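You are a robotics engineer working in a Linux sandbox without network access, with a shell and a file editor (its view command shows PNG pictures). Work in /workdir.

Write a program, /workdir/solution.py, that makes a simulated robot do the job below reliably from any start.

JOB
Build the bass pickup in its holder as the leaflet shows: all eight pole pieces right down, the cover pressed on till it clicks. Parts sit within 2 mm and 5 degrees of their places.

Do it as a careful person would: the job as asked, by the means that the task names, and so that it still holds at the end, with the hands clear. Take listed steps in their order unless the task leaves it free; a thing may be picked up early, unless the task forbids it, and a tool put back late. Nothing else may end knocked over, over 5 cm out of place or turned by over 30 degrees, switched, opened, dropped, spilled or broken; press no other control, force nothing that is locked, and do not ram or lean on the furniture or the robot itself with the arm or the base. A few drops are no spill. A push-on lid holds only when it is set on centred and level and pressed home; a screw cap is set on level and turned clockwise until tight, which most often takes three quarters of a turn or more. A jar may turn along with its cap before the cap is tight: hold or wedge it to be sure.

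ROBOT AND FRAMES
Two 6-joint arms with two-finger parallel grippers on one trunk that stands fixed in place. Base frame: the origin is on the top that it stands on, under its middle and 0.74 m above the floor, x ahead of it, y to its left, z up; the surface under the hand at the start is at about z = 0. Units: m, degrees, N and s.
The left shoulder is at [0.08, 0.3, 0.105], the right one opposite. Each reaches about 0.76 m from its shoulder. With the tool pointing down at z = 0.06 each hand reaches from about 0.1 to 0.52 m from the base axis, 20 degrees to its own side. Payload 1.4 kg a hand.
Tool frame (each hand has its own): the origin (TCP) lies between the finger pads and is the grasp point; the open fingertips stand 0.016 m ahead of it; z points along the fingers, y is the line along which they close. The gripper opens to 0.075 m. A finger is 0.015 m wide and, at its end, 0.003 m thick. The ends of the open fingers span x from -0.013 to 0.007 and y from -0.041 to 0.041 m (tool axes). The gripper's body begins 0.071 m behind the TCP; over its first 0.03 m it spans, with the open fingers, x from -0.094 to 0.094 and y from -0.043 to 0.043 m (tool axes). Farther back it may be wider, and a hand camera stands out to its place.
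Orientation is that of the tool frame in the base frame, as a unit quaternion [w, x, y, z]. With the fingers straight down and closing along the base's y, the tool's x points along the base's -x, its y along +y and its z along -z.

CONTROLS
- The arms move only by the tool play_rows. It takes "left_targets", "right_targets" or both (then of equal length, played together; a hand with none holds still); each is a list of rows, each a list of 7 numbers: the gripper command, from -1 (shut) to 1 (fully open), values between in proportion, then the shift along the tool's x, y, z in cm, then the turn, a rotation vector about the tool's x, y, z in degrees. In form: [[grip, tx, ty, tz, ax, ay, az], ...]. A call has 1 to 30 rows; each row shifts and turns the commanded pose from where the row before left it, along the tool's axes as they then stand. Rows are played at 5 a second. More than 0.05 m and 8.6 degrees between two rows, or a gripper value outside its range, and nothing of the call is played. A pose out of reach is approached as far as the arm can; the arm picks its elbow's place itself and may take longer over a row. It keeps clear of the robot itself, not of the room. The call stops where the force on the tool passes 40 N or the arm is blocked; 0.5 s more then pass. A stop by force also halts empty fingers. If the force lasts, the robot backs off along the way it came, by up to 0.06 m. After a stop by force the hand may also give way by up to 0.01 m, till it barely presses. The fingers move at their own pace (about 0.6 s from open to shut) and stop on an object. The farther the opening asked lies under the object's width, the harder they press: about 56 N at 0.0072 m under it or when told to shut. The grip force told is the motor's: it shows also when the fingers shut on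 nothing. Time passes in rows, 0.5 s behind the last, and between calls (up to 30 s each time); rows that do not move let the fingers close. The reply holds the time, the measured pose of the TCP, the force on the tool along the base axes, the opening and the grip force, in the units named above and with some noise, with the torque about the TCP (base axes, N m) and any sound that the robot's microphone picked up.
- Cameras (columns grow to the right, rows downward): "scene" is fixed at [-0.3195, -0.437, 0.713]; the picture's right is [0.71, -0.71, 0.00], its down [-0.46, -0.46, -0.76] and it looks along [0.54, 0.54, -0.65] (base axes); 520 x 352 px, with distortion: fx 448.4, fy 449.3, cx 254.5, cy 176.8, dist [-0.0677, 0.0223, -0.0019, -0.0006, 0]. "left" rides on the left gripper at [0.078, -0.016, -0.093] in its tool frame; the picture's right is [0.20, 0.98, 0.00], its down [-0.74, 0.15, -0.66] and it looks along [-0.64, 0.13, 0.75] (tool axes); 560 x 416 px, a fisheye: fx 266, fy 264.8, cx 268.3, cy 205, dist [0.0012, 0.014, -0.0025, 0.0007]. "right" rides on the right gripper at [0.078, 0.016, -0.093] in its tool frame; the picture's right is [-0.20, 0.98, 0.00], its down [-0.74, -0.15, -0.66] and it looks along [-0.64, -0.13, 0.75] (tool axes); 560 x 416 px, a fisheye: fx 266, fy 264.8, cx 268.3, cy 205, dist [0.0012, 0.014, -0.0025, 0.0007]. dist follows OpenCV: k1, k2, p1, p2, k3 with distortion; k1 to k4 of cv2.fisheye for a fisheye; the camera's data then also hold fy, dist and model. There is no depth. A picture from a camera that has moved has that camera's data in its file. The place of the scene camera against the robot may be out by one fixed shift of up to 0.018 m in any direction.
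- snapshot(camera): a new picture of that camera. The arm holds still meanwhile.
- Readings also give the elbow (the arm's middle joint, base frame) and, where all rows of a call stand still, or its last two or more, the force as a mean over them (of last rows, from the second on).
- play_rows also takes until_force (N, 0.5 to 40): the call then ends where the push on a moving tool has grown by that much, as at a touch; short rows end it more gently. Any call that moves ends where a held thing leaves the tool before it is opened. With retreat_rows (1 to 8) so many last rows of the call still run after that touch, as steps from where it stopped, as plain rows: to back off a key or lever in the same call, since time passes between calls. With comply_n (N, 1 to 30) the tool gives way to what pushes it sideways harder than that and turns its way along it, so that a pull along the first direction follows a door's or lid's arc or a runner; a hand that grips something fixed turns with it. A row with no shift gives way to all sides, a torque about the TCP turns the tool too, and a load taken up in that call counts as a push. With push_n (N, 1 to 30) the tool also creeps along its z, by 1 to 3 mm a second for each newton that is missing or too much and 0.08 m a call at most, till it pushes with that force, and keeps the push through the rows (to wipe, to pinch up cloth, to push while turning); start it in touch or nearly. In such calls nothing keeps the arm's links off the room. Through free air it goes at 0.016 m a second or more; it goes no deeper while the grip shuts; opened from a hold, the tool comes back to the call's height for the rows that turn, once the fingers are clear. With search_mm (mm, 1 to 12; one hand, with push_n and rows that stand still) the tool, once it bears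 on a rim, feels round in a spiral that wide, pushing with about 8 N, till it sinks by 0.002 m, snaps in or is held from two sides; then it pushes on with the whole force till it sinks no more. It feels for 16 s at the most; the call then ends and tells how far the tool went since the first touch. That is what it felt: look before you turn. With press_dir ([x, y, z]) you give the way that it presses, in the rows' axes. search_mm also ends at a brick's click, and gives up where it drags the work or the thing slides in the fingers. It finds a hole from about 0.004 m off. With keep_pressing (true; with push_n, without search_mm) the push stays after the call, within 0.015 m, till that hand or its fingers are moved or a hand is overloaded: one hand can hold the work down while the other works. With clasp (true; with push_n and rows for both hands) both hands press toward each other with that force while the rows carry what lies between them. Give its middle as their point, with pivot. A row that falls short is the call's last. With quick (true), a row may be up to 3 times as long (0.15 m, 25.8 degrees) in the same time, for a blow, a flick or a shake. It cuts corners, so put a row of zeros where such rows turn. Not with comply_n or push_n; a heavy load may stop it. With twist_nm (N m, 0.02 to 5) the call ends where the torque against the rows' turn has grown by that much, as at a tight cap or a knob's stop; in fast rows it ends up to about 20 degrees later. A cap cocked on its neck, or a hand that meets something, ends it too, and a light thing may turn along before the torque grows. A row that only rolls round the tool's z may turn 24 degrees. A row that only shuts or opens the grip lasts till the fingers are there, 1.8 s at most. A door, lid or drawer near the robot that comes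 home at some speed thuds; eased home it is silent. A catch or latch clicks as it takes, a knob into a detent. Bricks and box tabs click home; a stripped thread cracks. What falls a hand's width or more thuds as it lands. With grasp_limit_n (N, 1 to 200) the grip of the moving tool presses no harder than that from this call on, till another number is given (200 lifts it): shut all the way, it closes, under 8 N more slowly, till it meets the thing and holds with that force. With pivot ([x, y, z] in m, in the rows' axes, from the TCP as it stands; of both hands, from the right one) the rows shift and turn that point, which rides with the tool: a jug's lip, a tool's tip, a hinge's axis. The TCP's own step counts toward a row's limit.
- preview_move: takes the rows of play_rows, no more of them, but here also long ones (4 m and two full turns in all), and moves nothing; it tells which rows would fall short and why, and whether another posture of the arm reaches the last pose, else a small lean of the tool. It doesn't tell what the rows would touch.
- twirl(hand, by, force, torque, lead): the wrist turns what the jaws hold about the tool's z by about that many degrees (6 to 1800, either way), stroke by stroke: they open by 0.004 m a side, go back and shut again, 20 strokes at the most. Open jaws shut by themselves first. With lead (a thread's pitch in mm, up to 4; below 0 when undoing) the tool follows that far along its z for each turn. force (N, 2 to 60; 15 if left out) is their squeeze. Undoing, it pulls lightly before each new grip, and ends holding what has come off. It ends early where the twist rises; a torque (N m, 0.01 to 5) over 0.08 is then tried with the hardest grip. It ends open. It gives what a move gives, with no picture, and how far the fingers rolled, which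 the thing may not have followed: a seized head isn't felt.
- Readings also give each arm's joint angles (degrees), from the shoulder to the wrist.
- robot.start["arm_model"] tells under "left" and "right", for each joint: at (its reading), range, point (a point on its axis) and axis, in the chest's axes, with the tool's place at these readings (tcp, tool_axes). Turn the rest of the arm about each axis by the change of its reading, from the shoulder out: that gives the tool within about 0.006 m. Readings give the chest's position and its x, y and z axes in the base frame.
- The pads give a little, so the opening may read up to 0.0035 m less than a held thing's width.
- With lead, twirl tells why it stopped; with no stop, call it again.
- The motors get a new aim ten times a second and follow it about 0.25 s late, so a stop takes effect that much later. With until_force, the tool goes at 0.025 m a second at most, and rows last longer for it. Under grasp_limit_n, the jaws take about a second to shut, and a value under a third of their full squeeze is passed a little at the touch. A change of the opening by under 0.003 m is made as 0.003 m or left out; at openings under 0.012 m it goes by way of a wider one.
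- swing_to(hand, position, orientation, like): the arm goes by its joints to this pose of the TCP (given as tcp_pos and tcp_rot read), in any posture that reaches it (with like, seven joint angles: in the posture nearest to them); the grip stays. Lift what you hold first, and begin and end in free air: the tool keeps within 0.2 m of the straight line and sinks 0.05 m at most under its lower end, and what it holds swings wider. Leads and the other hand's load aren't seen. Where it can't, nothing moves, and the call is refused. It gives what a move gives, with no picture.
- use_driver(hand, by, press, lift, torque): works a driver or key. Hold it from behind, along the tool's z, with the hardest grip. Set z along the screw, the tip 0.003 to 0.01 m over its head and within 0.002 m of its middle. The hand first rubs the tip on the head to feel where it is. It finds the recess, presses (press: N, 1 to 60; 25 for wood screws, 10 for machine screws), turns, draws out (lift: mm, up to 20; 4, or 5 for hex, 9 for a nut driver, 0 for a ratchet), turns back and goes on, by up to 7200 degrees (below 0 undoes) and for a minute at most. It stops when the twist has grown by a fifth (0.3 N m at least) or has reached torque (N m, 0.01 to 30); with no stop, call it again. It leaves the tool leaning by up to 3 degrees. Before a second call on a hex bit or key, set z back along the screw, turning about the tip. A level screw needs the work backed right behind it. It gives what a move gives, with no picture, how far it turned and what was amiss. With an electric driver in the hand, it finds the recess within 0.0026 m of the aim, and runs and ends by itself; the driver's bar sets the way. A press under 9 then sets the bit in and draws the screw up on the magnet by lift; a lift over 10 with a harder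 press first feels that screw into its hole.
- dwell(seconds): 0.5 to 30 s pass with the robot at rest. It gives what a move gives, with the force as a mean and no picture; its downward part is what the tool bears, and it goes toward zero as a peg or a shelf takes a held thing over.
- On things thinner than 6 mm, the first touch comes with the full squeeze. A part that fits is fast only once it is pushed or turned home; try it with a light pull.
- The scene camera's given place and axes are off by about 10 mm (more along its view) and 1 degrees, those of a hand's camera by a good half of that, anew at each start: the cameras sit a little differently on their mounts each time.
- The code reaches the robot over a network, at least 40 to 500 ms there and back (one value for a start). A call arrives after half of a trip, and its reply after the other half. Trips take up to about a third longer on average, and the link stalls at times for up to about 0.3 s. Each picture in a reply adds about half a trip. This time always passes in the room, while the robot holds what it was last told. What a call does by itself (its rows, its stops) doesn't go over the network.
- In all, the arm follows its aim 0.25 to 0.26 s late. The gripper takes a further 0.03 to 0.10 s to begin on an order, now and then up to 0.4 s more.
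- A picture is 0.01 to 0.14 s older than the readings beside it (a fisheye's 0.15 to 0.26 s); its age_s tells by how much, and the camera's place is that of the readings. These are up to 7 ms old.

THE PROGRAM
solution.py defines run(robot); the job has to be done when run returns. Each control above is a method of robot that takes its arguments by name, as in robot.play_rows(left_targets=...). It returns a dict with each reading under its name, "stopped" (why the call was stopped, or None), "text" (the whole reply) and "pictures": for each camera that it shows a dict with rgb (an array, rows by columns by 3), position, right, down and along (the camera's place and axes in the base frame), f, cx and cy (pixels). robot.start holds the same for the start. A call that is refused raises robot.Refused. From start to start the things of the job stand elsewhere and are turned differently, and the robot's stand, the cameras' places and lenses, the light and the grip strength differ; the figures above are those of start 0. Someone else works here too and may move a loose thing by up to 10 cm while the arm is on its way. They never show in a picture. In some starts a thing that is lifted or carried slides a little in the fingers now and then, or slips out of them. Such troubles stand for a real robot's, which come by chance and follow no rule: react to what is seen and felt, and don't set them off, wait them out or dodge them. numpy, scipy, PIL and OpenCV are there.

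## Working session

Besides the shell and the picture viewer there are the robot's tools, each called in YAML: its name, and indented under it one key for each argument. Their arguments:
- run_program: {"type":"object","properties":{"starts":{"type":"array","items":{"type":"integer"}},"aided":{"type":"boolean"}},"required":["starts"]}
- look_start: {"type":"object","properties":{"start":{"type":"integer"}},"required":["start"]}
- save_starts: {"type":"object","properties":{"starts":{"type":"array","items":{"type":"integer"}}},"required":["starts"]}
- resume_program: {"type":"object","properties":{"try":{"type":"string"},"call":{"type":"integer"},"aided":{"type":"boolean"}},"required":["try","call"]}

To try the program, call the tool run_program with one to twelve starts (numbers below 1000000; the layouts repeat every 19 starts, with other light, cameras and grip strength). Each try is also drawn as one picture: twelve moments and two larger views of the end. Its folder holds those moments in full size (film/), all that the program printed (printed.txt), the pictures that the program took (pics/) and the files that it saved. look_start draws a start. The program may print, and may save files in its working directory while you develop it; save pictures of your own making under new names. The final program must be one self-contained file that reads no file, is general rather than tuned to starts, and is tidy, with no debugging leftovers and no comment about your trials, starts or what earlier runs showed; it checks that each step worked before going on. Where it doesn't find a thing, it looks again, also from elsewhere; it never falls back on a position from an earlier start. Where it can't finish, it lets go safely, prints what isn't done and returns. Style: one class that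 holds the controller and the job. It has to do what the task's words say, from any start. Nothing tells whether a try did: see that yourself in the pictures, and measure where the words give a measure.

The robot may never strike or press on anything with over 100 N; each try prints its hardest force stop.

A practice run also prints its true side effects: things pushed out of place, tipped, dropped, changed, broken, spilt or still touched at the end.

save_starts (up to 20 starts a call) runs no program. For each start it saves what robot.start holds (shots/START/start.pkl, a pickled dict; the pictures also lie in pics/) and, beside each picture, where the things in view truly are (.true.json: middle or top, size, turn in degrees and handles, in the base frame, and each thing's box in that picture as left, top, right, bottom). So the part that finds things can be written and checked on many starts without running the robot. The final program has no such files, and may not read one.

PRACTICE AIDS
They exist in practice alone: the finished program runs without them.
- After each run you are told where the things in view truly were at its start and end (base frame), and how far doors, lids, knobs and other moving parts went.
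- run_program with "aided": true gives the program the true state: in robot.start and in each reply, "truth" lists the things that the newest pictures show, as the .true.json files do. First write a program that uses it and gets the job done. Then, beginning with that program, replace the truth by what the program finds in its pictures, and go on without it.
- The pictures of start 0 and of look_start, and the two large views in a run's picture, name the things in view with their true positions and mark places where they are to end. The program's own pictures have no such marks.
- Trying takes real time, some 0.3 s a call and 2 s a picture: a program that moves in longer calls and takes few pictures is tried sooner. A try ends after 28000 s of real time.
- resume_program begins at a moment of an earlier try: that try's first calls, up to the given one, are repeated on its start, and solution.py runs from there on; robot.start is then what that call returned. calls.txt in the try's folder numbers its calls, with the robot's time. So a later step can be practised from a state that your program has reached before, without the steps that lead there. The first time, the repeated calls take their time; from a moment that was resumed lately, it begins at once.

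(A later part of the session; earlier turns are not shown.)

```bash
cd /workdir; sed -n 1500,1980p solution.py
```

```text
    def ease(self, arm):
        """Takes the push off."""
        self.play(arm, np.linspace(arm.command, self.holding(arm), 3)[1:])

    # ------------------------------------------------------------ choosing a grip

    def strain(self, arm, pose):
        """How awkward a tool pose is for an arm's joints; infinite where it cannot work."""
        joints = self.readings_for(arm, pose)
        margin = joint_margin(joints)
        if margin > 0:
            margin = min(margin, joint_margin(self.readings_for(arm, raised(pose, 0.008))))
        if margin < 2.5 * DEG:
            return np.inf
        stretch = max(0, -20 * DEG - joints[2]) / (14 * DEG)
        return (4 * DEG / margin) ** 2 + stretch ** 2 + 0.4 * joints[5] ** 2 + joints[4] ** 2 + joints[1] ** 2

    @staticmethod
    def lean_cost(arm, lean):
        return ((lean - 5 * DEG) / (12 * DEG)) ** 2 + 0.3 * arm.parked

    def best_turn(self, arm, turns, place, grip, opening, spared, shunned=()):
        """Cost and turn of the best of the ways in which the hand can hold a part at a place."""
        points, best = hand_points(arm.side, opening), (np.inf, 0)
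        poses = {spin: place @ level(0, 0, 0, spin) @ grip for spin in turns}
        for cost, spin in sorted((self.strain(arm, pose), spin) for spin, pose in poses.items()):
            if cost >= best[0]:
                break
            hand = moved(poses[spin], points)
            # The robot keeps clear of itself by its own readings.
            joints = self.readings_for(arm, poses[spin])
            as_read = np.vstack([moved(forward(arm.base, joints - SHOULDER * sweep), points) for sweep in (0, SHOULDER_SWEEP)])
            room = min(self.room(hand, spared), robot_distance(as_read).min() - 0.005)
            if room > 0.001 and hand[:, 2].min() > 0:
                cost += sum(1.5 for pose in shunned if np.linalg.norm(to_twist(inverse(pose) @ poses[spin]) / spread(30, 20)) < 1)
                best = min(best, (cost + 0.004 / room, spin))
        return best

    def plan(self, thing, seats, pose=None, off_middle=0.0):
        """The hand, lean, turn and seat with which a part, standing at pose, is best seated; None if there is no way."""
        pose = self.pose(thing) if pose is None else pose
        how, (width, top), best = HANDLING[thing.name], thing.kind.size[1:] * (2, 1), Record(cost=np.inf)
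        line = COIL_LINE if any(map(self.is_crowded, seats)) else how.grip_line
        if thing.name == "plate" and off_middle:
            width, line, top = PINS_WIDTH, PINS_LINE, PINS_TOP
        for lean in LEANS:
            grip = frame((off_middle, 0, 0)) @ grip_pose(line, lean)
            for arm in self.arms:
                cost = self.lean_cost(arm, lean)
                if cost < best.cost:
                    taking, spin = self.best_turn(arm, how.turns, pose, grip, opening_for(width), [thing], self.failed_grips)
                    cost += taking
                for seat in seats:
                    if cost < best.cost:
                        if (way := (arm.name, lean, off_middle)) not in seat.ways:
                            seat.ways[way] = self.seat_turn(arm, seat, grip)
                        seating, seat_spin = seat.ways[way]
                        if cost + seating < best.cost:
                            best = Record(cost=cost + seating, thing=thing, seat=seat, seat_spin=seat_spin, arm=arm,
                                          grip=level(0, 0, 0, spin) @ grip, width=width, depth=top - line)
        return best if best.cost < np.inf else None

    def seat_turn(self, arm, seat, grip):
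        how, width = HANDLING[seat.name], arm.width if arm.held else 2 * KINDS[seat.name].size[1]
        spared = [seat.parent] + self.seated("coil") * (seat.name == "coil") if seat.parent else []
        pose = raised(self.mouth(seat), -how.depth) if seat.parent else seat.offset
        return self.best_turn(arm, how.turns, pose, grip, width + 0.004, spared)

    def standing(self, name):
        return [thing for thing in self.named(name) if not thing.seat and not thing.fallen]

    def choose(self, seats):
        """The easiest plan over all loose parts, unless one is so awkward that it should have the choice of seats."""
        for seat in seats:
            seat.ways = {}
        plans = [self.plan(thing, seats) for thing in self.standing(seats[0].name)]
        plans = sorted(filter(None, plans), key=lambda plan: plan.cost)
        return (plans[-1] if plans[-1].cost > 5 and not self.failed_grips else plans[0]) if plans else None

    def free_spots(self, name):
        """Clear places on the table, as seats without a parent; those between the arms come first."""
        grid = product(np.arange(0.16, 0.41, 0.04), np.arange(-0.32, 0.33, 0.04), [0], (0, np.pi / 2))
        spots = sorted((level(*place) for place in grid), key=lambda spot: np.linalg.norm(spot[:2, 3] - (0.25, 0)))
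        return (self.new_seat(name, None, spot) for spot in spots if self.is_free(name, spot))

    def is_free(self, name, spot):
        covered = (abs(moved(inverse(spot), MIDDLE)[..., :2]) < KINDS[name].size[:2] + 0.015).all(2)
        return self.searched[covered].all() and self.room(moved(spot, body_points(name))) > 0.025

    def plan_by_ends(self, thing, seats, shifts):
        plans = filter(None, (self.plan(thing, seats, off_middle=shift) for shift in shifts))
        return min(plans, key=lambda plan: plan.cost, default=None)

    def relay(self, thing, seats):
        """A plan that takes a part to a place from which it can be seated, by the other hand or with another grip."""
        end = max(0, thing.kind.size[0] - 0.017)
        spots = (spot for spot in islice(self.free_spots(thing.name), 30) if self.plan(thing, seats, spot.offset))
        return self.plan_by_ends(thing, list(islice(spots, 6)), {0, end, -end})

    def rescue(self, thing):
        """A plan that takes a fallen part, to be stood up on the table."""
        pose, end, best = self.pose(thing), max(0, thing.kind.size[0] - 0.025), Record(cost=np.inf)
        for (place, width), line, lean, shift in product(ways_across(thing.name, pose), RESCUE_LINES, RESCUE_LEANS, {0, end, -end}):
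            hold = frame((shift, 0, 0)) @ grip_pose(line, lean)
            for arm, spin in product(self.arms, HALF_TURNS):
                grip = inverse(pose) @ place @ level(0, 0, 0, spin) @ hold
                cost = 500 * (line - RESCUE_LINES[0]) + 40 * abs(shift) + 3 * lean ** 2 + min(overlean(grip) / (8 * DEG), 3) ** 2
                if cost < best.cost:
                    cost += self.best_turn(arm, [spin], place, hold, opening_for(width), [thing], self.failed_grips)[0]
                if cost < best.cost:
                    top = moved(inverse(place) @ pose, body_points(thing.name))[:, 2].max()
                    best = Record(cost=cost, thing=thing, seat=None, arm=arm, grip=grip, width=width, depth=top - line)
        return best if best.cost < np.inf else None

    def plans(self, seats):
        """Ways to go on, or None for each that fails; fallen parts come first, since they may lie in the way."""
        name = seats[0].name
        yield from (self.rescue(thing) for thing in self.named(name) if thing.fallen and name != "plate")
        yield self.choose(seats)
        if name == "plate":      # where its edges cannot be got at, it is taken by two of its pins
            yield from (self.plan_by_ends(thing, seats, (PINS_AT, -PINS_AT)) for thing in self.named(name))
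        else:
            yield from (self.relay(thing, seats) for thing in self.standing(name))

    @staticmethod
    def new_seat(name, parent, offset):
        return Record(name=name, parent=parent, offset=offset, ways={})

    def seat_pose(self, seat):
        return self.pose(seat.parent) @ seat.offset if seat.parent else seat.offset

    def is_crowded(self, seat):
        return bool(seat and seat.name == "coil" and seat.parent and self.seated("coil"))

    def mouth(self, seat):
        """The pose in which a part begins to go into its seat."""
        roll = -np.sign(seat.offset[1, 3]) * COIL_ROLL if self.is_crowded(seat) else 0
        return raised(self.seat_pose(seat), HANDLING[seat.name].entry) @ frame(axes=turn(0, roll))

    # ------------------------------------------------------------ taking and seating

    def forget(self, thing):
        if thing.arm:
            thing.arm.held = None
        self.things = [other for other in self.things if other is not thing]

    def lose(self, thing):
        """Forgets a thing that is not where it was thought to be; notes where to look, and whether it is likely to have fallen."""
        self.last_place = moved(self.pose(thing), thing.kind.size * (0, 0, 0.5))
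        self.losses[thing.name].append((self.last_place, bool(thing.arm or thing.seat or thing.fallen)))
        self.forget(thing)

    def reach_round(self, plan, goal):
        """Brings the open fingers down to goal, past the top of a part; tells whether they got there."""
        arm, name = plan.arm, plan.thing.name
        entering = moved(inverse(goal) @ self.tool_at(arm, self.over(arm, goal, plan.depth + 0.002)), FINGERTIP)
        # Near the stand the shoulder alone would come down too aslant and land a finger on the part.
        straight = (opening_for(plan.width) - plan.width) / 2 - abs(entering[1]) < 0.0042
        stop = frame(-goal[:3, 2] * plan.depth * straight) @ goal
        self.go_to(arm, self.over(arm, stop, plan.depth - stop[2, 3] + goal[2, 3] + HOVER))
        if self.settle(arm, stop, PINCH, spread(1.0, (1.5, 1.5, 10 if name == "pole" and not plan.thing.fallen else 2)), 0) > 4.5:
            raise InterruptedError(f"the fingers cannot be lined up with the {name}")
        if straight:
            self.go_to(arm, self.over(arm, goal, 0))
        tolerance = 0.001 if self.is_crowded(plan.seat) or plan.thing.fallen or plan.width == PINS_WIDTH else 0.0017
        return abs(self.height_over(arm, goal, PINCH)) < tolerance or self.lower(arm, goal, PINCH, tolerance)

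    def take(self, plan):
        thing, arm, opening = plan.thing, plan.arm, opening_for(plan.width)

        def goal():
            return self.pose(thing) @ plan.grip
        arm.grip, arm.width, planned = 2 * opening / FULL_OPENING - 1, plan.width, goal()
        self.failed_grips.append(planned)
        self.travel(arm, self.above(arm, planned, 0.045))
        if id(thing) not in self.look(arm).fits and not thing.fallen:
            self.lose(thing)
            raise InterruptedError(f"the {thing.name} is gone")
        if (np.linalg.norm(goal()[:3, 3] - planned[:3, 3]) > 0.012
                or self.room(moved(goal(), hand_points(arm.side, opening)), [thing]) < 0.0005):
            raise InterruptedError(f"the {thing.name} needs another grip")
        if not self.reach_round(plan, goal()) and not thing.fallen:
            self.loosen(thing, spread((2, 2, 0), (0, 0, 2)))
            raise InterruptedError(f"the fingers did not get round the {thing.name}")
        self.set_grip(arm, 0, grasp_limit_n=200 if thing.name == "cover" or arm.width == PINS_WIDTH else 40)
        if not self.has_hold(arm):
            self.set_grip(arm, opening)
            self.lose(thing)
            raise InterruptedError(f"the fingers missed the {thing.name}")
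        if thing.name == "plate" and self.rest is None and self.pose(thing)[2, 3] > 0.01 and not thing.fallen:
            self.rest = level(*self.pose(thing)[:2, 3], 0, yaw_of(self.pose(thing)))
        if plan.seat:
            self.note_grip(plan)
        else:
            self.rebase(thing, arm)
        self.rise(arm, 0.015)
        if planned[2, 3] > 0.018 and thing.name == "pole":      # drawing it out may have shifted the block
            in_block = [pole for pole in self.standing("pole") if not pole.arm and self.pose(pole)[2, 3] > 0.002]
            for other in self.named("block") + in_block:
                self.loosen(other, spread((1, 1, 0), (0, 0, 0.7 * (other.name == "block"))))

    def note_grip(self, plan):
        """The fingers have lined a part up between them."""
        thing, arm = plan.thing, plan.arm
        across = (inverse(self.pose(thing)) @ self.tool(arm))[:3, 1]
        spin = np.arctan2(-across[0], across[1])
        self.rebase(thing, arm, spin if thing.name == "pole" else np.pi * round(spin / np.pi))
        held, thing.fallen = self.own_pose(thing), False
        aligned = frame(held[:3, 3] * (1, 0, 1), turn(1, np.arctan2(held[0, 2], held[2, 2])))
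        self.loosen(thing, spread((0.3, 5, 0.3), (5, 0.5, 5)))
        askew = 2 if arm.width == PINS_WIDTH else 0.3
        self.pin(thing, aligned, spread((1e3, 0.8 * askew, 1e3), (askew, 1e3, askew)))

    def insert(self, plan):
        """Leads a held part into its seat; where it bears on a rim instead, aims a little to each side in turn."""
        thing, seat, arm, how = plan.thing, plan.seat, plan.arm, HANDLING[plan.thing.name]
        cost, spin = self.seat_turn(arm, seat, inverse(self.own_pose(thing)))
        spin, aim, overhang = spin if cost < np.inf else plan.seat_spin, np.eye(4), self.own_pose(thing)[2, 3]

        def goal():
            return self.mouth(seat) @ level(0, 0, 0, spin) @ aim @ inverse(self.own_pose(thing))

        def foot():
            return self.own_pose(thing)[:3, 3]

        def depth():
            return -self.height_over(arm, goal(), foot())
        self.travel(arm, self.above(arm, goal(), 0.025))
        self.allow_slide(thing, (0.5, 0.5, 0.5))
        self.look(arm)
        self.go_to(arm, self.over(arm, goal(), HOVER))
        for offset in AIM_OFFSETS:
            aim[:3, 3] = offset * how.tolerance[0]
            self.settle(arm, goal(), foot(), 2.5 * how.tolerance, 0.002)
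            self.look(arm)
            self.settle(arm, goal(), foot(), how.tolerance, 0.002)
            self.touch(arm, goal(), foot())
            self.press(arm, foot(), SEATING_PUSH)
            # A part that seems to have slid down in the fingers is led in deeper by as much, in case it has not.
            slid = max(0, foot()[2] - overhang)
            way_in = min(how.depth + slid, how.entry)
            if how.caught < depth() < way_in - 0.0015:
                self.press(arm, foot(), SEATING_PUSH, way_in - depth())
            if depth() > min(how.caught + slid, how.entry - 0.0012):
                break
            self.rise(arm, 0.005 + depth())
            self.allow_slide(thing, (0.5, 0.5, 1.2))
        else:
            raise InterruptedError(f"the {thing.name} does not go in")
        if thing.name == "cover" and depth() > how.depth - 0.0015:
            self.press_till_click(arm, foot())
        self.let_go(thing, seat, spin)

    def clicked(self):
        return "snap" in self.heard or "click" in self.heard

    def press_till_click(self, arm, point):
        for force in CLICK_PUSHES:
            if not self.clicked():
                self.press(arm, point, force)

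    def tamp(self, thing):
        """Presses on the middle of a seated part with the shut fingertips; gives how far it stands proud."""
        top, options = raised(self.seat_pose(thing.seat), thing.kind.size[2]), []
        for lean in LEANS:
            tip = np.array([0.005 if lean > 0 else -0.002, 0, 0.016])
            grip = hand_pose((0, 0, 0.002 * abs(np.sin(lean))), 0, lean) @ frame(-tip)
            for arm in self.arms:
                cost, spin = self.best_turn(arm, ANY_TURN, raised(top, 0.002), grip, 0, [thing])
                options.append(Record(cost=cost + self.lean_cost(arm, lean), arm=arm, tip=tip, grip=level(0, 0, 0, spin) @ grip))
        best = min(options, key=lambda option: option.cost)
        arm, tip = best.arm, best.tip
        if best.cost == np.inf:
            raise RuntimeError(f"the {thing.name} cannot be pressed down")

        def goal():
            return raised(self.seat_pose(thing.seat), thing.kind.size[2]) @ best.grip
        if self.height_over(arm, goal(), tip) < 0.008:
            self.travel(arm, self.above(arm, goal(), 0.04))
        self.set_grip(arm, 0, grasp_limit_n=40)
        self.travel(arm, self.above(arm, goal(), 0.03))
        self.look(arm)
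        self.go_to(arm, self.over(arm, goal(), 0.012))
        self.settle(arm, goal(), tip, spread(1.2, (3, 3, 20)), 0)
        self.touch(arm, goal(), tip)
        self.press(arm, tip, SEATING_PUSH)
        if thing.name == "cover" and self.height_over(arm, goal(), tip) < 0.0035:
            self.press_till_click(arm, tip)
            self.press(arm, tip, SEATING_PUSH)
        proud = self.height_over(arm, goal(), tip) + TIP_GIVE
        self.ease(arm)
        self.rise(arm, 0.022)
        return proud

    def check_seat(self, arm, thing):
        """Makes sure that a part is right down: by sight or, failing that, by touch; the cover by its click."""
        seen = id(thing) in self.look(arm).fits
        proud = self.pose(thing)[2, 3] - self.seat_pose(thing.seat)[2, 3]
        if not (self.clicked() if thing.name == "cover" else seen and abs(proud) < 0.0013) and not self.feels_seated(thing):
            self.lose(thing)
            raise InterruptedError(f"the {thing.name} is not right down in its seat")

    def feels_seated(self, thing):
        proud = self.tamp(thing)
        return self.clicked() if thing.name == "cover" else abs(proud) < 0.002

    def let_go(self, thing, seat, spin):
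        arm = thing.arm
        self.ease(arm)
        self.rebase(thing, None)
        self.set_grip(arm, arm.width + 0.005 if seat.parent else opening_for(arm.width))
        self.loosen(thing, spread((1, 1, 10), (2, 2, 2)))
        if seat.parent:
            thing.seat = seat
            self.pin(thing, seat.offset @ level(0, 0, 0, spin),
                     spread((0.3, 0.3, 1.0), (0.5, 0.3, 0.4 if thing.name != "pole" else 1e3)), seat.parent)
        else:
            self.pin(thing, seat.offset @ level(0, 0, 0, spin), spread((1e3, 1e3, 0.15), (0.15, 0.15, 1e3)))
        self.rise(arm, 0.022)

    def tip_off(self, thing):
        """Lets a leaning part tip onto its foot and draws the fingers out from under it."""
        arm = thing.arm
        self.ease(arm)
        self.lose(thing)
        self.set_grip(arm, arm.width + 0.006)
        self.go_to(arm, self.over(arm, self.tool(arm) @ frame((0, 0, -0.035)), 0))

    def set_down(self, thing, *spots):
        """Stands a held part on the first of some spots, or else of the free ones, that the hand can reach."""
        arm, grip, foot = thing.arm, inverse(self.own_pose(thing)), self.own_pose(thing)[:3, 3]
        if thing.fallen:
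            grip, foot = righted(thing.name, grip, hand_points(arm.side, arm.width + 0.004)) @ grip, PINCH
        if thing.name == "plate" and self.rest is not None:
            spots = [self.new_seat("plate", None, raised(self.rest, REST_SIZE[2]))]
        for spot in chain(spots, self.free_spots(thing.name)):
            cost, spin = self.seat_turn(arm, spot, grip)
            if cost < np.inf:
                goal = spot.offset @ level(0, 0, 0, spin) @ grip
                self.travel(arm, self.over(arm, goal, 0.01))
                self.touch(arm, goal, foot)
                self.press(arm, foot, 4)
                if thing.fallen:
                    return self.tip_off(thing)
                self.let_go(thing, spot, spin)
                return self.look(arm)
        raise RuntimeError(f"there is no free place for the {thing.name}")

    def recover(self, seats):
        """Looks for a part where it was lost; it may stand, lie anyhow, or have dropped into a seat."""
        name, shots, self.recoveries = seats[0].name, [], self.recoveries + 1
        (place, likely), known = self.losses[name].pop(), len(self.named(name))
        for arm, pose in self.views_of(place):
            shots.append(self.view(arm, pose))
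            if len(self.named(name)) > known:
                return
        pose, rating = self.find_fallen(shots, name, place)
        found, thing = rating > (0.52 if name == "pole" else 0.66) - 0.14 * likely, self.add_thing(name, pose)
        for seat in seats:
            home = self.seat_pose(seat)
            if (np.linalg.norm((pose - home)[:3, 3]) < 0.004 and pose[2, 2] > np.cos(8 * DEG) if found
                    else likely and np.linalg.norm(place[:2] - home[:2, 3]) < 0.009):
                self.set_pose(thing, home, spread(1, 1))
                thing.seat, self.heard = seat, ""
                if self.feels_seated(thing):
                    return
        self.set_pose(thing, pose, spread(1.5, (4, 4, 0.01) if name == "pole" else (2, 2, 3)))
        thing.seat, thing.fallen = None, True
        if not found:
            self.forget(thing)

    def fill(self, seats):
        """Puts a part on each of some seats."""
        name, setbacks = seats[0].name, 0
        while seats := [seat for seat in seats if not any(thing.seat is seat for thing in self.things)]:
            try:
                for arm in self.arms:
                    if arm.held:
                        self.set_down(arm.held)
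                if self.losses[name] and len(self.named(name)) < KINDS[name].count and self.recoveries < RECOVERIES:
                    self.recover(seats)
                    continue
                plan = self.search(name, lambda: next(filter(None, self.plans(seats)), None))
                self.heard = ""
                self.take(plan)
                if not plan.seat or not plan.seat.parent:
                    self.set_down(plan.thing, *filter(None, [plan.seat]))
                    raise InterruptedError(f"a {name} had to be set down elsewhere first")
                self.insert(plan)
                self.check_seat(plan.arm, plan.thing)
                self.failed_grips.pop()
                setbacks = 0
            except InterruptedError as setback:
                setbacks += 1
                if setbacks > 7:
                    raise RuntimeError(str(setback)) from setback
                print(f"Going on after a setback: {setback}.")

    # ------------------------------------------------------------ looking around

    def view(self, arm, pose, opening=0.02):
        arm.grip = 2 * opening / FULL_OPENING - 1
        try:
            self.travel(arm, backward(arm.base, pose))
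        except InterruptedError as setback:
            print(f"Looking from where the hand has got to: {setback}.")
        return self.look(arm)

    def lookouts(self, place):
        """The hands and poses from which the table is searched, nearest to a place first."""
        views = [(arm, lookout(arm.side, *view)) for arm in self.arms for view in SURVEY + MORE_VIEWS]
        return sorted(views, key=lambda view: np.linalg.norm(view[1][:2, 3] - place[:2]))

    def views_of(self, place):
        """A view from right over a place, if there is one, and three from near by."""
        spot, hover = frame((*place[:2], 0)), hand_pose((0.02, 0, 0.115), 0, 5 * DEG)
        options = [(*self.best_turn(arm, ANY_TURN, spot, hover, 0.02, []), arm) for arm in self.arms]
        cost, spin, arm = min(options, key=lambda option: option[0] + option[2].parked)
        views = [(arm, spot @ level(0, 0, 0, spin) @ hover)] if cost < np.inf else []
        return views + sorted(self.lookouts(place)[:3], key=lambda view: view[0] is not arm)

    def survey(self):
        for arm in self.arms:
            self.swing(arm, backward(arm.base, hand_pose((0.33, 0.29 * arm.side, 0.12))))
        for arm in self.arms[::-1]:
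            for view, opening in zip(SURVEY, (FULL_OPENING, 0.04, 0.02, 0.02)):
                self.view(arm, lookout(arm.side, *view), opening)

    def search(self, name, find):
        """Looks from more and more places till find gives something, first near the place where a thing was lost."""
        views = self.lookouts(self.last_place)
        views = views[:3] + sorted(views[3:], key=lambda pair: pair[0] is not views[2][0])
        while not (found := find()):
            if not views:
                raise RuntimeError(f"no {name} was found within reach")
            self.view(*views.pop(0))
        return found

    # ------------------------------------------------------------ the job

    def seated(self, name):
        return [thing for thing in self.named(name) if thing.seat]

    def seats_on(self, parent, name, places):
        return [self.new_seat(name, parent, frame(place)) for place in places]

    def build(self):
        self.survey()
        holder = self.search("holder", lambda: self.named("holder"))[0]
        self.fill(self.seats_on(holder, "plate", [(0, 0, NEST_FLOOR)]))
        plate = self.seated("plate")[0]
        self.fill(self.seats_on(plate, "coil", [(0, y, plate.kind.size[2]) for y in (-ROW, ROW)]))
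        for coil in sorted(self.seated("coil"), key=lambda coil: self.pose(coil)[0, 3]):
            self.fill(self.seats_on(coil, "pole", [(x, 0, 0) for x in np.arange(-1.5, 2) * PITCH]))
        self.fill(self.seats_on(plate, "cover", [(0, 0, plate.kind.size[2])]))

    def withdraw(self, arm):
        """Puts down what a hand still holds and takes the hand clear."""
        if arm.held:
            self.set_down(arm.held)
        if not arm.parked:
            self.park(arm)

    def work(self):
        try:
            self.build()
            print("Done: all parts are seated and the cover has clicked.")
        except Exception as trouble:      # whatever it is, the hands still have to let go and get clear
            missing = {name: KINDS[name].count - len(self.seated(name)) for name in HANDLING}
            parts = [f"{count} x {name}" for name, count in missing.items() if count]
            print(f"Giving up: {trouble}. Not done:", ", ".join(parts + ["the cover's click."]))
        for arm in self.arms * 2:
            try:
                self.withdraw(arm)
            except (RuntimeError, InterruptedError, self.robot.Refused) as trouble:
                print(f"The {arm.name} hand is not clear yet: {trouble}.")


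def run(robot):
    PickupBuilder(robot).work()
```

```bash
cd /workdir; md5sum solution.py; cp solution.py tmp/final_v1.py; grep -n "open(\|truth\|dbg\|#D\|pickle\|np.load\|imread\|imwrite" solution.py
```

```text
1f9529abe06d654bb066692315a655af  solution.py
```

run_program:
  starts: [140,141,142,143,144,145,146,147,148,149,150,151]
  aided: false

```text
start 140: the program ran to its end; ended at 549 s after 260 calls; force stops 0; side effects: none; picture: runs/035_start140/film.png
truly, at the start (base frame, m): pickup baseplate middle [0.265, 0.252, 0.023], turned -103.0 degrees; pickup coil middle [0.196, 0.029, 0.007], turned 106.0 degrees; pickup coil middle [0.396, 0.247, 0.007], turned 62.0 degrees; pole piece middle [0.196, -0.076, 0.011], turned -117.0 degrees; pole piece middle [0.114, -0.03, 0.011], turned -5.0 degrees; pole piece middle [0.115, -0.125, 0.011], turned -146.0 degrees; pole piece middle [0.229, -0.1, 0.011], turned 85.0 degrees; pole piece middle [0.319, -0.126, 0.015], turned -90.0 degrees; pole piece middle [0.357, -0.101, 0.011], turned 5.0 degrees; pole piece middle [0.319, -0.198, 0.015], turned -90.0 degrees; pole piece middle [0.386, -0.307, 0.011], turned -80.0 degrees; pickup cover middle [0.409, -0.133, 0.009], turned -97.0 degrees; plate rest middle [0.265, 0.252, 0.009], turned -103.0 degrees; pole block middle [0.297, -0.18, 0.006], turned -90.0 degrees; leaflet middle [0.603, 0.069, 0.133], turned -83.0 degrees
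truly, at the end (base frame, m): pickup baseplate middle [0.312, 0.025, 0.027], turned -90.0 degrees; pickup coil middle [0.3, 0.024, 0.032], turned 90.0 degrees; pickup coil middle [0.324, 0.024, 0.032], turned -90.0 degrees; pole piece middle [0.299, 0.015, 0.036], turned -117.0 degrees; pole piece middle [0.299, 0.053, 0.036], turned 84.0 degrees; pole piece middle [0.324, -0.004, 0.036], turned 169.0 degrees; pole piece middle [0.299, 0.034, 0.036], turned 96.0 degrees; pole piece middle [0.324, 0.053, 0.036], turned -31.0 degrees; pole piece middle [0.324, 0.034, 0.036], turned -28.0 degrees; pole piece middle [0.324, 0.015, 0.036], turned -36.0 degrees; pole piece middle [0.3, -0.004, 0.036], turned -67.0 degrees; pickup cover middle [0.312, 0.025, 0.034], turned -90.0 degrees; plate rest middle [0.265, 0.252, 0.009], turned -103.0 degrees; pole block middle [0.299, -0.179, 0.006], turned -89.0 degrees
Done: all parts are seated and the cover has clicked.

start 141: the program ran to its end; ended at 703 s after 314 calls; force stops 0; side effects: none; picture: runs/035_start141/film.png
truly, at the start (base frame, m): pickup baseplate middle [0.399, 0.248, 0.023], turned -65.0 degrees; pickup coil middle [0.217, 0.107, 0.007], turned 28.0 degrees; pickup coil middle [0.267, 0.224, 0.007], turned -171.0 degrees; pole piece middle [0.203, -0.024, 0.011], turned -28.0 degrees; pole piece middle [0.206, -0.183, 0.011], turned -14.0 degrees; pole piece middle [0.317, -0.235, 0.011], turned 135.0 degrees; pole piece middle [0.319, -0.076, 0.015], turned -90.0 degrees; pole piece middle [0.319, -0.148, 0.015], turned -90.0 degrees; pole piece middle [0.319, -0.184, 0.015], turned -90.0 degrees; pickup cover middle [0.415, -0.167, 0.009], turned -90.0 degrees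; plate rest middle [0.399, 0.248, 0.009], turned -65.0 degrees; pole block middle [0.297, -0.13, 0.006], turned -90.0 degrees; leaflet middle [0.589, -0.015, 0.133], turned -96.0 degrees
truly, at the end (base frame, m): pickup baseplate middle [0.312, 0.075, 0.027], turned -90.0 degrees; pickup coil middle [0.324, 0.074, 0.032], turned -90.0 degrees; pickup coil middle [0.3, 0.074, 0.032], turned 90.0 degrees; pole piece middle [0.3, 0.103, 0.036], turned -78.0 degrees; pole piece middle [0.3, 0.065, 0.036], turned 14.0 degrees; pole piece middle [0.324, 0.045, 0.036], turned -34.0 degrees; pole piece middle [0.3, 0.084, 0.036], turned -157.0 degrees; pole piece middle [0.324, 0.103, 0.036], turned -34.0 degrees; pole piece middle [0.3, 0.046, 0.036], turned 173.0 degrees; pole piece middle [0.324, 0.083, 0.036], turned -34.0 degrees; pole piece middle [0.324, 0.065, 0.036], turned -14.0 degrees; pickup cover middle [0.312, 0.075, 0.034], turned -90.0 degrees; plate rest middle [0.399, 0.248, 0.009], turned -65.0 degrees; pole block middle [0.298, -0.13, 0.006], turned -89.0 degrees
Done: all parts are seated and the cover has clicked.

start 142: the program ran to its end; ended at 568 s after 263 calls; force stops 0; side effects: none; picture: runs/035_start142/film.png
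truly, at the start (base frame, m): pickup baseplate middle [0.276, 0.207, 0.023], turned -68.0 degrees; pickup coil middle [0.381, 0.234, 0.007], turned -44.0 degrees; pickup coil middle [0.206, 0.066, 0.007], turned 48.0 degrees; pole piece middle [0.277, -0.239, 0.015], turned -91.0 degrees; pole piece middle [0.322, -0.203, 0.015], turned -91.0 degrees; pole piece middle [0.321, -0.239, 0.015], turned -91.0 degrees; pole piece middle [0.321, -0.275, 0.015], turned -91.0 degrees; pickup cover middle [0.428, -0.07, 0.009], turned -96.0 degrees; pole block middle [0.3, -0.221, 0.006], turned -91.0 degrees; plate rest middle [0.276, 0.207, 0.009], turned -68.0 degrees; leaflet middle [0.58, 0.076, 0.133], turned -90.0 degrees
truly, at the end (base frame, m): pickup baseplate middle [0.312, 0.025, 0.027], turned -90.0 degrees; pickup coil middle [0.299, 0.025, 0.032], turned -90.0 degrees; pickup coil middle [0.323, 0.025, 0.032], turned 90.0 degrees; pole piece middle [0.299, 0.053, 0.036], turned -34.0 degrees; pole piece middle [0.299, 0.015, 0.036], turned 152.0 degrees; pole piece middle [0.299, -0.004, 0.036], turned -36.0 degrees; pole piece middle [0.299, 0.034, 0.036], turned -33.0 degrees; pole piece middle [0.324, 0.053, 0.036], turned -14.0 degrees; pole piece middle [0.323, 0.015, 0.036], turned -101.0 degrees; pole piece middle [0.323, 0.034, 0.036], turned -91.0 degrees; pickup cover middle [0.312, 0.025, 0.034], turned -90.0 degrees; pole block middle [0.306, -0.22, 0.006], turned -89.0 degrees; plate rest middle [0.276, 0.207, 0.009], turned -68.0 degrees
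Done: all parts are seated and the cover has clicked.

start 143: the program ran to its end; ended at 562 s after 270 calls; force stops 0; side effects: none; picture: runs/035_start143/film.png
truly, at the start (base frame, m): pickup baseplate middle [0.267, 0.195, 0.023], turned -84.0 degrees; pickup coil middle [0.343, 0.135, 0.007], turned -73.0 degrees; pole piece middle [0.203, -0.201, 0.011], turned -172.0 degrees; pole piece middle [0.234, -0.134, 0.011], turned -168.0 degrees; pole piece middle [0.275, -0.248, 0.015], turned -90.0 degrees; pole piece middle [0.216, -0.281, 0.011], turned 10.0 degrees; pole piece middle [0.319, -0.176, 0.015], turned -90.0 degrees; pole piece middle [0.231, -0.25, 0.011], turned 155.0 degrees; pole piece middle [0.356, -0.219, 0.011], turned 113.0 degrees; pole piece middle [0.319, -0.284, 0.015], turned -90.0 degrees; pickup cover middle [0.405, -0.229, 0.009], turned -90.0 degrees; pole block middle [0.297, -0.23, 0.006], turned -90.0 degrees; plate rest middle [0.267, 0.195, 0.009], turned -84.0 degrees; leaflet middle [0.553, -0.164, 0.133], turned -91.0 degrees
truly, at the end (base frame, m): pickup baseplate middle [0.312, -0.025, 0.027], turned -90.0 degrees; pickup coil middle [0.324, -0.026, 0.032], turned -90.0 degrees; pickup coil middle [0.3, -0.026, 0.032], turned 90.0 degrees; pole piece middle [0.3, -0.016, 0.036], turned -169.0 degrees; pole piece middle [0.299, -0.054, 0.036], turned 163.0 degrees; pole piece middle [0.323, -0.054, 0.036], turned 35.0 degrees; pole piece middle [0.324, -0.035, 0.036], turned -33.0 degrees; pole piece middle [0.3, 0.003, 0.036], turned -114.0 degrees; pole piece middle [0.299, -0.035, 0.036], turned -170.0 degrees; pole piece middle [0.324, 0.003, 0.036], turned -1.0 degrees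; pickup cover middle [0.312, -0.025, 0.034], turned -90.0 degrees; pole block middle [0.301, -0.228, 0.006], turned -89.0 degrees; plate rest middle [0.267, 0.195, 0.009], turned -84.0 degrees; leaflet middle [0.553, -0.164, 0.133], turned -91.0 degrees
Done: all parts are seated and the cover has clicked.

start 144: the program ran to its end; ended at 557 s after 273 calls; force stops 0; side effects: none; picture: runs/035_start144/film.png
truly, at the start (base frame, m): pickup baseplate middle [0.268, 0.247, 0.023], turned -67.0 degrees; pickup coil middle [0.359, 0.21, 0.007], turned 104.0 degrees; pickup coil middle [0.432, 0.284, 0.007], turned -86.0 degrees; pole piece middle [0.178, -0.202, 0.011], turned -162.0 degrees; pole piece middle [0.319, -0.076, 0.015], turned -90.0 degrees; pole piece middle [0.368, -0.065, 0.011], turned 145.0 degrees; pole piece middle [0.319, -0.148, 0.015], turned -90.0 degrees; pole piece middle [0.316, -0.299, 0.011], turned -75.0 degrees; pickup cover middle [0.402, -0.167, 0.009], turned -93.0 degrees; plate rest middle [0.268, 0.247, 0.009], turned -67.0 degrees; pole block middle [0.297, -0.13, 0.006], turned -90.0 degrees; leaflet middle [0.606, 0.053, 0.133], turned -85.0 degrees
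truly, at the end (base frame, m): pickup baseplate middle [0.312, 0.075, 0.027], turned -90.0 degrees; pickup coil middle [0.299, 0.074, 0.032], turned 90.0 degrees; pickup coil middle [0.323, 0.074, 0.032], turned -90.0 degrees; pole piece middle [0.299, 0.102, 0.036], turned 11.0 degrees; pole piece middle [0.299, 0.046, 0.036], turned 135.0 degrees; pole piece middle [0.299, 0.064, 0.036], turned 148.0 degrees; pole piece middle [0.323, 0.065, 0.036], turned -76.0 degrees; pole piece middle [0.323, 0.103, 0.036], turned -28.0 degrees; pole piece middle [0.323, 0.046, 0.036], turned 124.0 degrees; pole piece middle [0.323, 0.084, 0.036], turned -31.0 degrees; pole piece middle [0.299, 0.084, 0.036], turned -14.0 degrees; pickup cover middle [0.312, 0.075, 0.034], turned -90.0 degrees; plate rest middle [0.268, 0.247, 0.009], turned -67.0 degrees; pole block middle [0.298, -0.13, 0.006], turned -90.0 degrees
Done: all parts are seated and the cover has clicked.

start 145: the program ran to its end; ended at 684 s after 276 calls; force stops 0; side effects: none; picture: runs/035_start145/film.png
truly, at the start (base frame, m): pickup baseplate middle [0.265, 0.239, 0.023], turned -68.0 degrees; pickup coil middle [0.387, 0.205, 0.007], turned -66.0 degrees; pickup coil middle [0.17, 0.153, 0.007], turned -84.0 degrees; pole piece middle [0.168, 0.038, 0.011], turned 39.0 degrees; pole piece middle [0.274, -0.113, 0.015], turned -91.0 degrees; pole piece middle [0.08, -0.068, 0.011], turned 129.0 degrees; pole piece middle [0.231, -0.26, 0.011], turned 27.0 degrees; pole piece middle [0.319, -0.078, 0.015], turned -91.0 degrees; pole piece middle [0.318, -0.114, 0.015], turned -91.0 degrees; pole piece middle [0.317, -0.15, 0.015], turned -91.0 degrees; pole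 piece middle [0.316, -0.186, 0.015], turned -91.0 degrees; pickup cover middle [0.43, -0.131, 0.009], turned -76.0 degrees; plate rest middle [0.265, 0.239, 0.009], turned -68.0 degrees; leaflet middle [0.566, 0.157, 0.133], turned -88.0 degrees; pole block middle [0.296, -0.132, 0.006], turned -91.0 degrees
truly, at the end (base frame, m): pickup baseplate middle [0.312, 0.075, 0.027], turned -90.0 degrees; pickup coil middle [0.324, 0.074, 0.032], turned -90.0 degrees; pickup coil middle [0.299, 0.074, 0.032], turned -90.0 degrees; pole piece middle [0.299, 0.103, 0.036], turned 114.0 degrees; pole piece middle [0.299, 0.084, 0.036], turned -62.0 degrees; pole piece middle [0.299, 0.065, 0.036], turned -123.0 degrees; pole piece middle [0.299, 0.046, 0.036], turned 130.0 degrees; pole piece middle [0.324, 0.103, 0.036], turned -33.0 degrees; pole piece middle [0.324, 0.084, 0.036], turned -33.0 degrees; pole piece middle [0.324, 0.065, 0.036], turned -34.0 degrees; pickup cover middle [0.312, 0.075, 0.034], turned -90.0 degrees; plate rest middle [0.265, 0.239, 0.009], turned -68.0 degrees; pole block middle [0.299, -0.13, 0.006], turned -91.0 degrees; leaflet middle [0.566, 0.157, 0.133], turned -88.0 degrees
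Done: all parts are seated and the cover has clicked.

start 146: the program ran to its end; ended at 658 s after 332 calls; force stops 0; side effects: none; picture: runs/035_start146/film.png
truly, at the start (base frame, m): pickup baseplate middle [0.358, 0.236, 0.023], turned -118.0 degrees; pickup coil middle [0.422, 0.103, 0.007], turned -178.0 degrees; pickup coil middle [0.15, 0.153, 0.007], turned -90.0 degrees; pole piece middle [0.101, -0.005, 0.011], turned 145.0 degrees; pole piece middle [0.275, -0.162, 0.015], turned -90.0 degrees; pole piece middle [0.168, -0.193, 0.011], turned -52.0 degrees; pole piece middle [0.221, -0.225, 0.011], turned -1.0 degrees; pole piece middle [0.319, -0.126, 0.015], turned -90.0 degrees; pole piece middle [0.319, -0.162, 0.015], turned -90.0 degrees; pole piece middle [0.368, -0.081, 0.011], turned 30.0 degrees; pole piece middle [0.243, -0.27, 0.011], turned 26.0 degrees; pickup cover middle [0.436, -0.162, 0.009], turned -86.0 degrees; plate rest middle [0.358, 0.236, 0.009], turned -118.0 degrees; pole block middle [0.297, -0.18, 0.006], turned -90.0 degrees; leaflet middle [0.596, 0.042, 0.133], turned -85.0 degrees
truly, at the end (base frame, m): pickup baseplate middle [0.312, 0.025, 0.027], turned 90.0 degrees; pickup coil middle [0.325, 0.024, 0.032], turned 90.0 degrees; pickup coil middle [0.301, 0.024, 0.032], turned -90.0 degrees; pole piece middle [0.301, 0.053, 0.036], turned -123.0 degrees; pole piece middle [0.325, 0.034, 0.036], turned -123.0 degrees; pole piece middle [0.301, 0.033, 0.036], turned 34.0 degrees; pole piece middle [0.301, -0.004, 0.036], turned -2.0 degrees; pole piece middle [0.325, 0.052, 0.036], turned -35.0 degrees; pole piece middle [0.325, 0.015, 0.036], turned -34.0 degrees;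 pole piece middle [0.325, -0.004, 0.036], turned 6.0 degrees; pole piece middle [0.301, 0.015, 0.036], turned 57.0 degrees; pickup cover middle [0.312, 0.025, 0.034], turned -90.0 degrees; plate rest middle [0.358, 0.236, 0.009], turned -118.0 degrees; pole block middle [0.301, -0.18, 0.006], turned -92.0 degrees
Going on after a setback: a part slipped out of the fingers.
Done: all parts are seated and the cover has clicked.

start 147: the program ran to its end; ended at 653 s after 292 calls; force stops 0; side effects: none; picture: runs/035_start147/film.png
truly, at the start (base frame, m): pickup baseplate middle [0.242, 0.353, 0.023], turned -70.0 degrees; pickup coil middle [0.401, 0.23, 0.007], turned -17.0 degrees; pickup coil middle [0.181, 0.194, 0.007], turned -163.0 degrees; pole piece middle [0.225, 0.132, 0.011], turned 167.0 degrees; pole piece middle [0.254, -0.099, 0.015], turned -96.0 degrees; pole piece middle [0.306, -0.032, 0.015], turned -96.0 degrees; pole piece middle [0.302, -0.068, 0.015], turned -96.0 degrees; pole piece middle [0.323, -0.103, 0.011], turned 23.0 degrees; pole piece middle [0.294, -0.139, 0.015], turned -96.0 degrees; pickup cover middle [0.464, -0.073, 0.009], turned -128.0 degrees; leaflet middle [0.591, 0.232, 0.133], turned -88.0 degrees; plate rest middle [0.242, 0.353, 0.009], turned -70.0 degrees; pole block middle [0.278, -0.083, 0.006], turned -96.0 degrees
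truly, at the end (base frame, m): pickup baseplate middle [0.312, 0.125, 0.027], turned -90.0 degrees; pickup coil middle [0.299, 0.124, 0.032], turned -90.0 degrees; pickup coil middle [0.323, 0.124, 0.032], turned 90.0 degrees; pole piece middle [0.299, 0.153, 0.036], turned -147.0 degrees; pole piece middle [0.299, 0.134, 0.036], turned 179.0 degrees; pole piece middle [0.323, 0.115, 0.036], turned -34.0 degrees; pole piece middle [0.323, 0.134, 0.036], turned 153.0 degrees; pole piece middle [0.299, 0.115, 0.036], turned -127.0 degrees; pole piece middle [0.323, 0.153, 0.036], turned -36.0 degrees; pole piece middle [0.299, 0.096, 0.036], turned 66.0 degrees; pole piece middle [0.323, 0.096, 0.036], turned -80.0 degrees; pickup cover middle [0.312, 0.125, 0.034], turned -90.0 degrees; plate rest middle [0.242, 0.353, 0.009], turned -70.0 degrees; pole block middle [0.278, -0.085, 0.006], turned -96.0 degrees; leaflet middle [0.591, 0.232, 0.133], turned -88.0 degrees
Done: all parts are seated and the cover has clicked.

start 148: the program ran to its end; ended at 555 s after 274 calls; force stops 0; side effects: none; picture: runs/035_start148/film.png
truly, at the start (base frame, m): pickup baseplate middle [0.198, 0.173, 0.023], turned -125.0 degrees; pickup coil middle [0.41, -0.073, 0.007], turned 41.0 degrees; pickup coil middle [0.423, 0.055, 0.007], turned 102.0 degrees; pole piece middle [0.108, -0.053, 0.011], turned 76.0 degrees; pole piece middle [0.158, -0.169, 0.011], turned 49.0 degrees; pole piece middle [0.135, -0.079, 0.011], turned -179.0 degrees; pole piece middle [0.224, -0.248, 0.011], turned 64.0 degrees; pole piece middle [0.319, -0.126, 0.015], turned -90.0 degrees; pole piece middle [0.319, -0.162, 0.015], turned -90.0 degrees; pole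 piece middle [0.319, -0.198, 0.015], turned -90.0 degrees; pole piece middle [0.319, -0.234, 0.015], turned -90.0 degrees; pickup cover middle [0.396, -0.224, 0.009], turned -91.0 degrees; pole block middle [0.297, -0.18, 0.006], turned -90.0 degrees; plate rest middle [0.198, 0.173, 0.009], turned -125.0 degrees; leaflet middle [0.624, -0.035, 0.133], turned -93.0 degrees
truly, at the end (base frame, m): pickup baseplate middle [0.312, 0.025, 0.027], turned -90.0 degrees; pickup coil middle [0.324, 0.024, 0.032], turned 90.0 degrees; pickup coil middle [0.3, 0.024, 0.032], turned 90.0 degrees; pole piece middle [0.3, -0.004, 0.036], turned 7.0 degrees; pole piece middle [0.3, 0.015, 0.036], turned 109.0 degrees; pole piece middle [0.3, 0.034, 0.036], turned 130.0 degrees; pole piece middle [0.3, 0.053, 0.036], turned 146.0 degrees; pole piece middle [0.323, 0.034, 0.036], turned -123.0 degrees; pole piece middle [0.324, 0.015, 0.036], turned -33.0 degrees; pole piece middle [0.323, 0.053, 0.036], turned -11.0 degrees; pole piece middle [0.324, -0.004, 0.036], turned -101.0 degrees; pickup cover middle [0.312, 0.025, 0.034], turned -90.0 degrees; plate rest middle [0.198, 0.173, 0.009], turned -125.0 degrees; pole block middle [0.301, -0.177, 0.006], turned -89.0 degrees
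Done: all parts are seated and the cover has clicked.

start 149: the program ran to its end; ended at 608 s after 273 calls; force stops 0; side effects: none; picture: runs/035_start149/film.png
truly, at the start (base frame, m): pickup baseplate middle [0.228, 0.225, 0.023], turned -69.0 degrees; pickup coil middle [0.178, 0.088, 0.007], turned -131.0 degrees; pickup coil middle [0.363, 0.173, 0.007], turned 114.0 degrees; pole piece middle [0.172, -0.074, 0.011], turned -33.0 degrees; pole piece middle [0.251, -0.172, 0.011], turned 18.0 degrees; pole piece middle [0.068, -0.149, 0.011], turned 145.0 degrees; pole piece middle [0.215, -0.145, 0.011], turned 17.0 degrees; pole piece middle [0.39, 0.003, 0.011], turned 38.0 degrees; pole piece middle [0.319, -0.162, 0.015], turned -90.0 degrees; pole piece middle [0.376, -0.208, 0.011], turned 154.0 degrees; pole piece middle [0.319, -0.234, 0.015], turned -90.0 degrees; pickup cover middle [0.409, -0.123, 0.009], turned -78.0 degrees; pole block middle [0.297, -0.18, 0.006], turned -90.0 degrees; plate rest middle [0.228, 0.225, 0.009], turned -69.0 degrees; leaflet middle [0.593, 0.037, 0.133], turned -98.0 degrees
truly, at the end (base frame, m): pickup baseplate middle [0.312, 0.025, 0.027], turned -90.0 degrees; pickup coil middle [0.324, 0.025, 0.032], turned -90.0 degrees; pickup coil middle [0.299, 0.024, 0.032], turned 90.0 degrees; pole piece middle [0.299, 0.053, 0.036], turned 35.0 degrees; pole piece middle [0.299, 0.034, 0.036], turned 179.0 degrees; pole piece middle [0.299, -0.004, 0.036], turned -21.0 degrees; pole piece middle [0.323, -0.004, 0.036], turned 10.0 degrees; pole piece middle [0.324, 0.053, 0.036], turned -34.0 degrees; pole piece middle [0.299, 0.015, 0.036], turned 174.0 degrees; pickup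 cover middle [0.312, 0.025, 0.034], turned -90.0 degrees; plate rest middle [0.228, 0.225, 0.009], turned -69.0 degrees; pole block middle [0.3, -0.179, 0.006], turned -90.0 degrees
Done: all parts are seated and the cover has clicked.

start 150: the program ran to its end; ended at 586 s after 285 calls; force stops 0; side effects: none; picture: runs/035_start150/film.png
truly, at the start (base frame, m): pickup baseplate middle [0.319, 0.36, 0.023], turned -124.0 degrees; pickup coil middle [0.411, 0.143, 0.007], turned -28.0 degrees; pickup coil middle [0.447, 0.209, 0.007], turned -6.0 degrees; pole piece middle [0.147, 0.02, 0.011], turned -32.0 degrees; pole piece middle [0.152, -0.077, 0.011], turned 79.0 degrees; pole piece middle [0.122, -0.045, 0.011], turned 74.0 degrees; pole piece middle [0.107, -0.156, 0.011], turned 174.0 degrees; pole piece middle [0.291, -0.035, 0.015], turned -85.0 degrees; pole piece middle [0.377, -0.082, 0.011], turned -171.0 degrees; pole piece middle [0.42, -0.122, 0.011], turned 153.0 degrees; pole piece middle [0.179, -0.127, 0.011], turned -168.0 degrees; pickup cover middle [0.444, 0.0, 0.009], turned -62.0 degrees; plate rest middle [0.319, 0.36, 0.009], turned -124.0 degrees; leaflet middle [0.618, 0.158, 0.133], turned -88.0 degrees; pole block middle [0.273, -0.091, 0.006], turned -85.0 degrees
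truly, at the end (base frame, m): pickup baseplate middle [0.312, 0.125, 0.027], turned 90.0 degrees; pole piece middle [0.3, 0.154, 0.036], turned 36.0 degrees; pole piece middle [0.3, 0.097, 0.036], turned 93.0 degrees; pole piece middle [0.3, 0.116, 0.036], turned 146.0 degrees; pole piece middle [0.324, 0.154, 0.036], turned -141.0 degrees; pole piece middle [0.324, 0.135, 0.036], turned -35.0 degrees; pole piece middle [0.324, 0.116, 0.036], turned -124.0 degrees; pole piece middle [0.324, 0.097, 0.036], turned -121.0 degrees; pole piece middle [0.3, 0.135, 0.036], turned -90.0 degrees; pickup cover middle [0.312, 0.125, 0.034], turned -90.0 degrees; plate rest middle [0.32, 0.36, 0.009], turned -124.0 degrees; pole block middle [0.273, -0.091, 0.006], turned -86.0 degrees
Done: all parts are seated and the cover has clicked.

start 151: the program ran to its end; ended at 621 s after 279 calls; force stops 0; side effects: none; picture: runs/035_start151/film.png
truly, at the start (base frame, m): pickup baseplate middle [0.166, 0.064, 0.023], turned -110.0 degrees; pickup coil middle [0.425, -0.012, 0.007], turned 169.0 degrees; pickup coil middle [0.391, 0.101, 0.007], turned 73.0 degrees; pole piece middle [0.153, -0.171, 0.011], turned 7.0 degrees; pole piece middle [0.177, -0.243, 0.011], turned -168.0 degrees; pole piece middle [0.115, -0.216, 0.011], turned -27.0 degrees; pole piece middle [0.205, -0.393, 0.011], turned -25.0 degrees; pole piece middle [0.319, -0.226, 0.015], turned -90.0 degrees; pole piece middle [0.319, -0.262, 0.015], turned -90.0 degrees; pole piece middle [0.319, -0.298, 0.015], turned -90.0 degrees; pole piece middle [0.417, -0.362, 0.011], turned 16.0 degrees; pickup cover middle [0.428, -0.256, 0.009], turned -12.0 degrees; pole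 block middle [0.297, -0.28, 0.006], turned -90.0 degrees; leaflet middle [0.599, -0.14, 0.133], turned -89.0 degrees; plate rest middle [0.166, 0.064, 0.009], turned -110.0 degrees
truly, at the end (base frame, m): pickup baseplate middle [0.312, -0.075, 0.027], turned -90.0 degrees; pickup coil middle [0.3, -0.075, 0.032], turned -90.0 degrees; pickup coil middle [0.324, -0.075, 0.032], turned 90.0 degrees; pole piece middle [0.3, -0.066, 0.036], turned -9.0 degrees; pole piece middle [0.3, -0.085, 0.036], turned -94.0 degrees; pole piece middle [0.324, -0.085, 0.036], turned 59.0 degrees; pole piece middle [0.324, -0.047, 0.036], turned -99.0 degrees; pole piece middle [0.324, -0.066, 0.036], turned -102.0 degrees; pole piece middle [0.324, -0.104, 0.036], turned -88.0 degrees; pickup cover middle [0.312, -0.075, 0.034], turned 90.0 degrees; pole block middle [0.301, -0.279, 0.006], turned -90.0 degrees; plate rest middle [0.166, 0.064, 0.009], turned -110.0 degrees; leaflet middle [0.599, -0.14, 0.133], turned -89.0 degrees
Going on after a setback: an arm was held off its course.
Done: all parts are seated and the cover has clicked.
```

```bash
cd /workdir; ls runs/035_start149 runs/035_start149/film; ls runs/035_start149/pics | tail -8; tail -5 runs/035_start149/calls.txt | cut -c1-300
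```

```text
runs/035_start149:
calls.txt
film
film.png
pics
printed.txt
solution.py

runs/035_start149/film:
00_0s.png
01_30s.png
02_60s.png
03_87s.png
04_112s.png
05_146s.png
06_195s.png
07_246s.png
08_308s.png
09_383s.png
10_500s.png
11_608s.png
290_right.json
290_right.png
303_right.json
303_right.png
305_right.json
305_right.png
318_right.json
318_right.png
269 597.5 s play_rows
270 598.6 s play_rows
271 600.9 s play_rows
272 601.1 s snapshot
273 608.0 s play_rows
```

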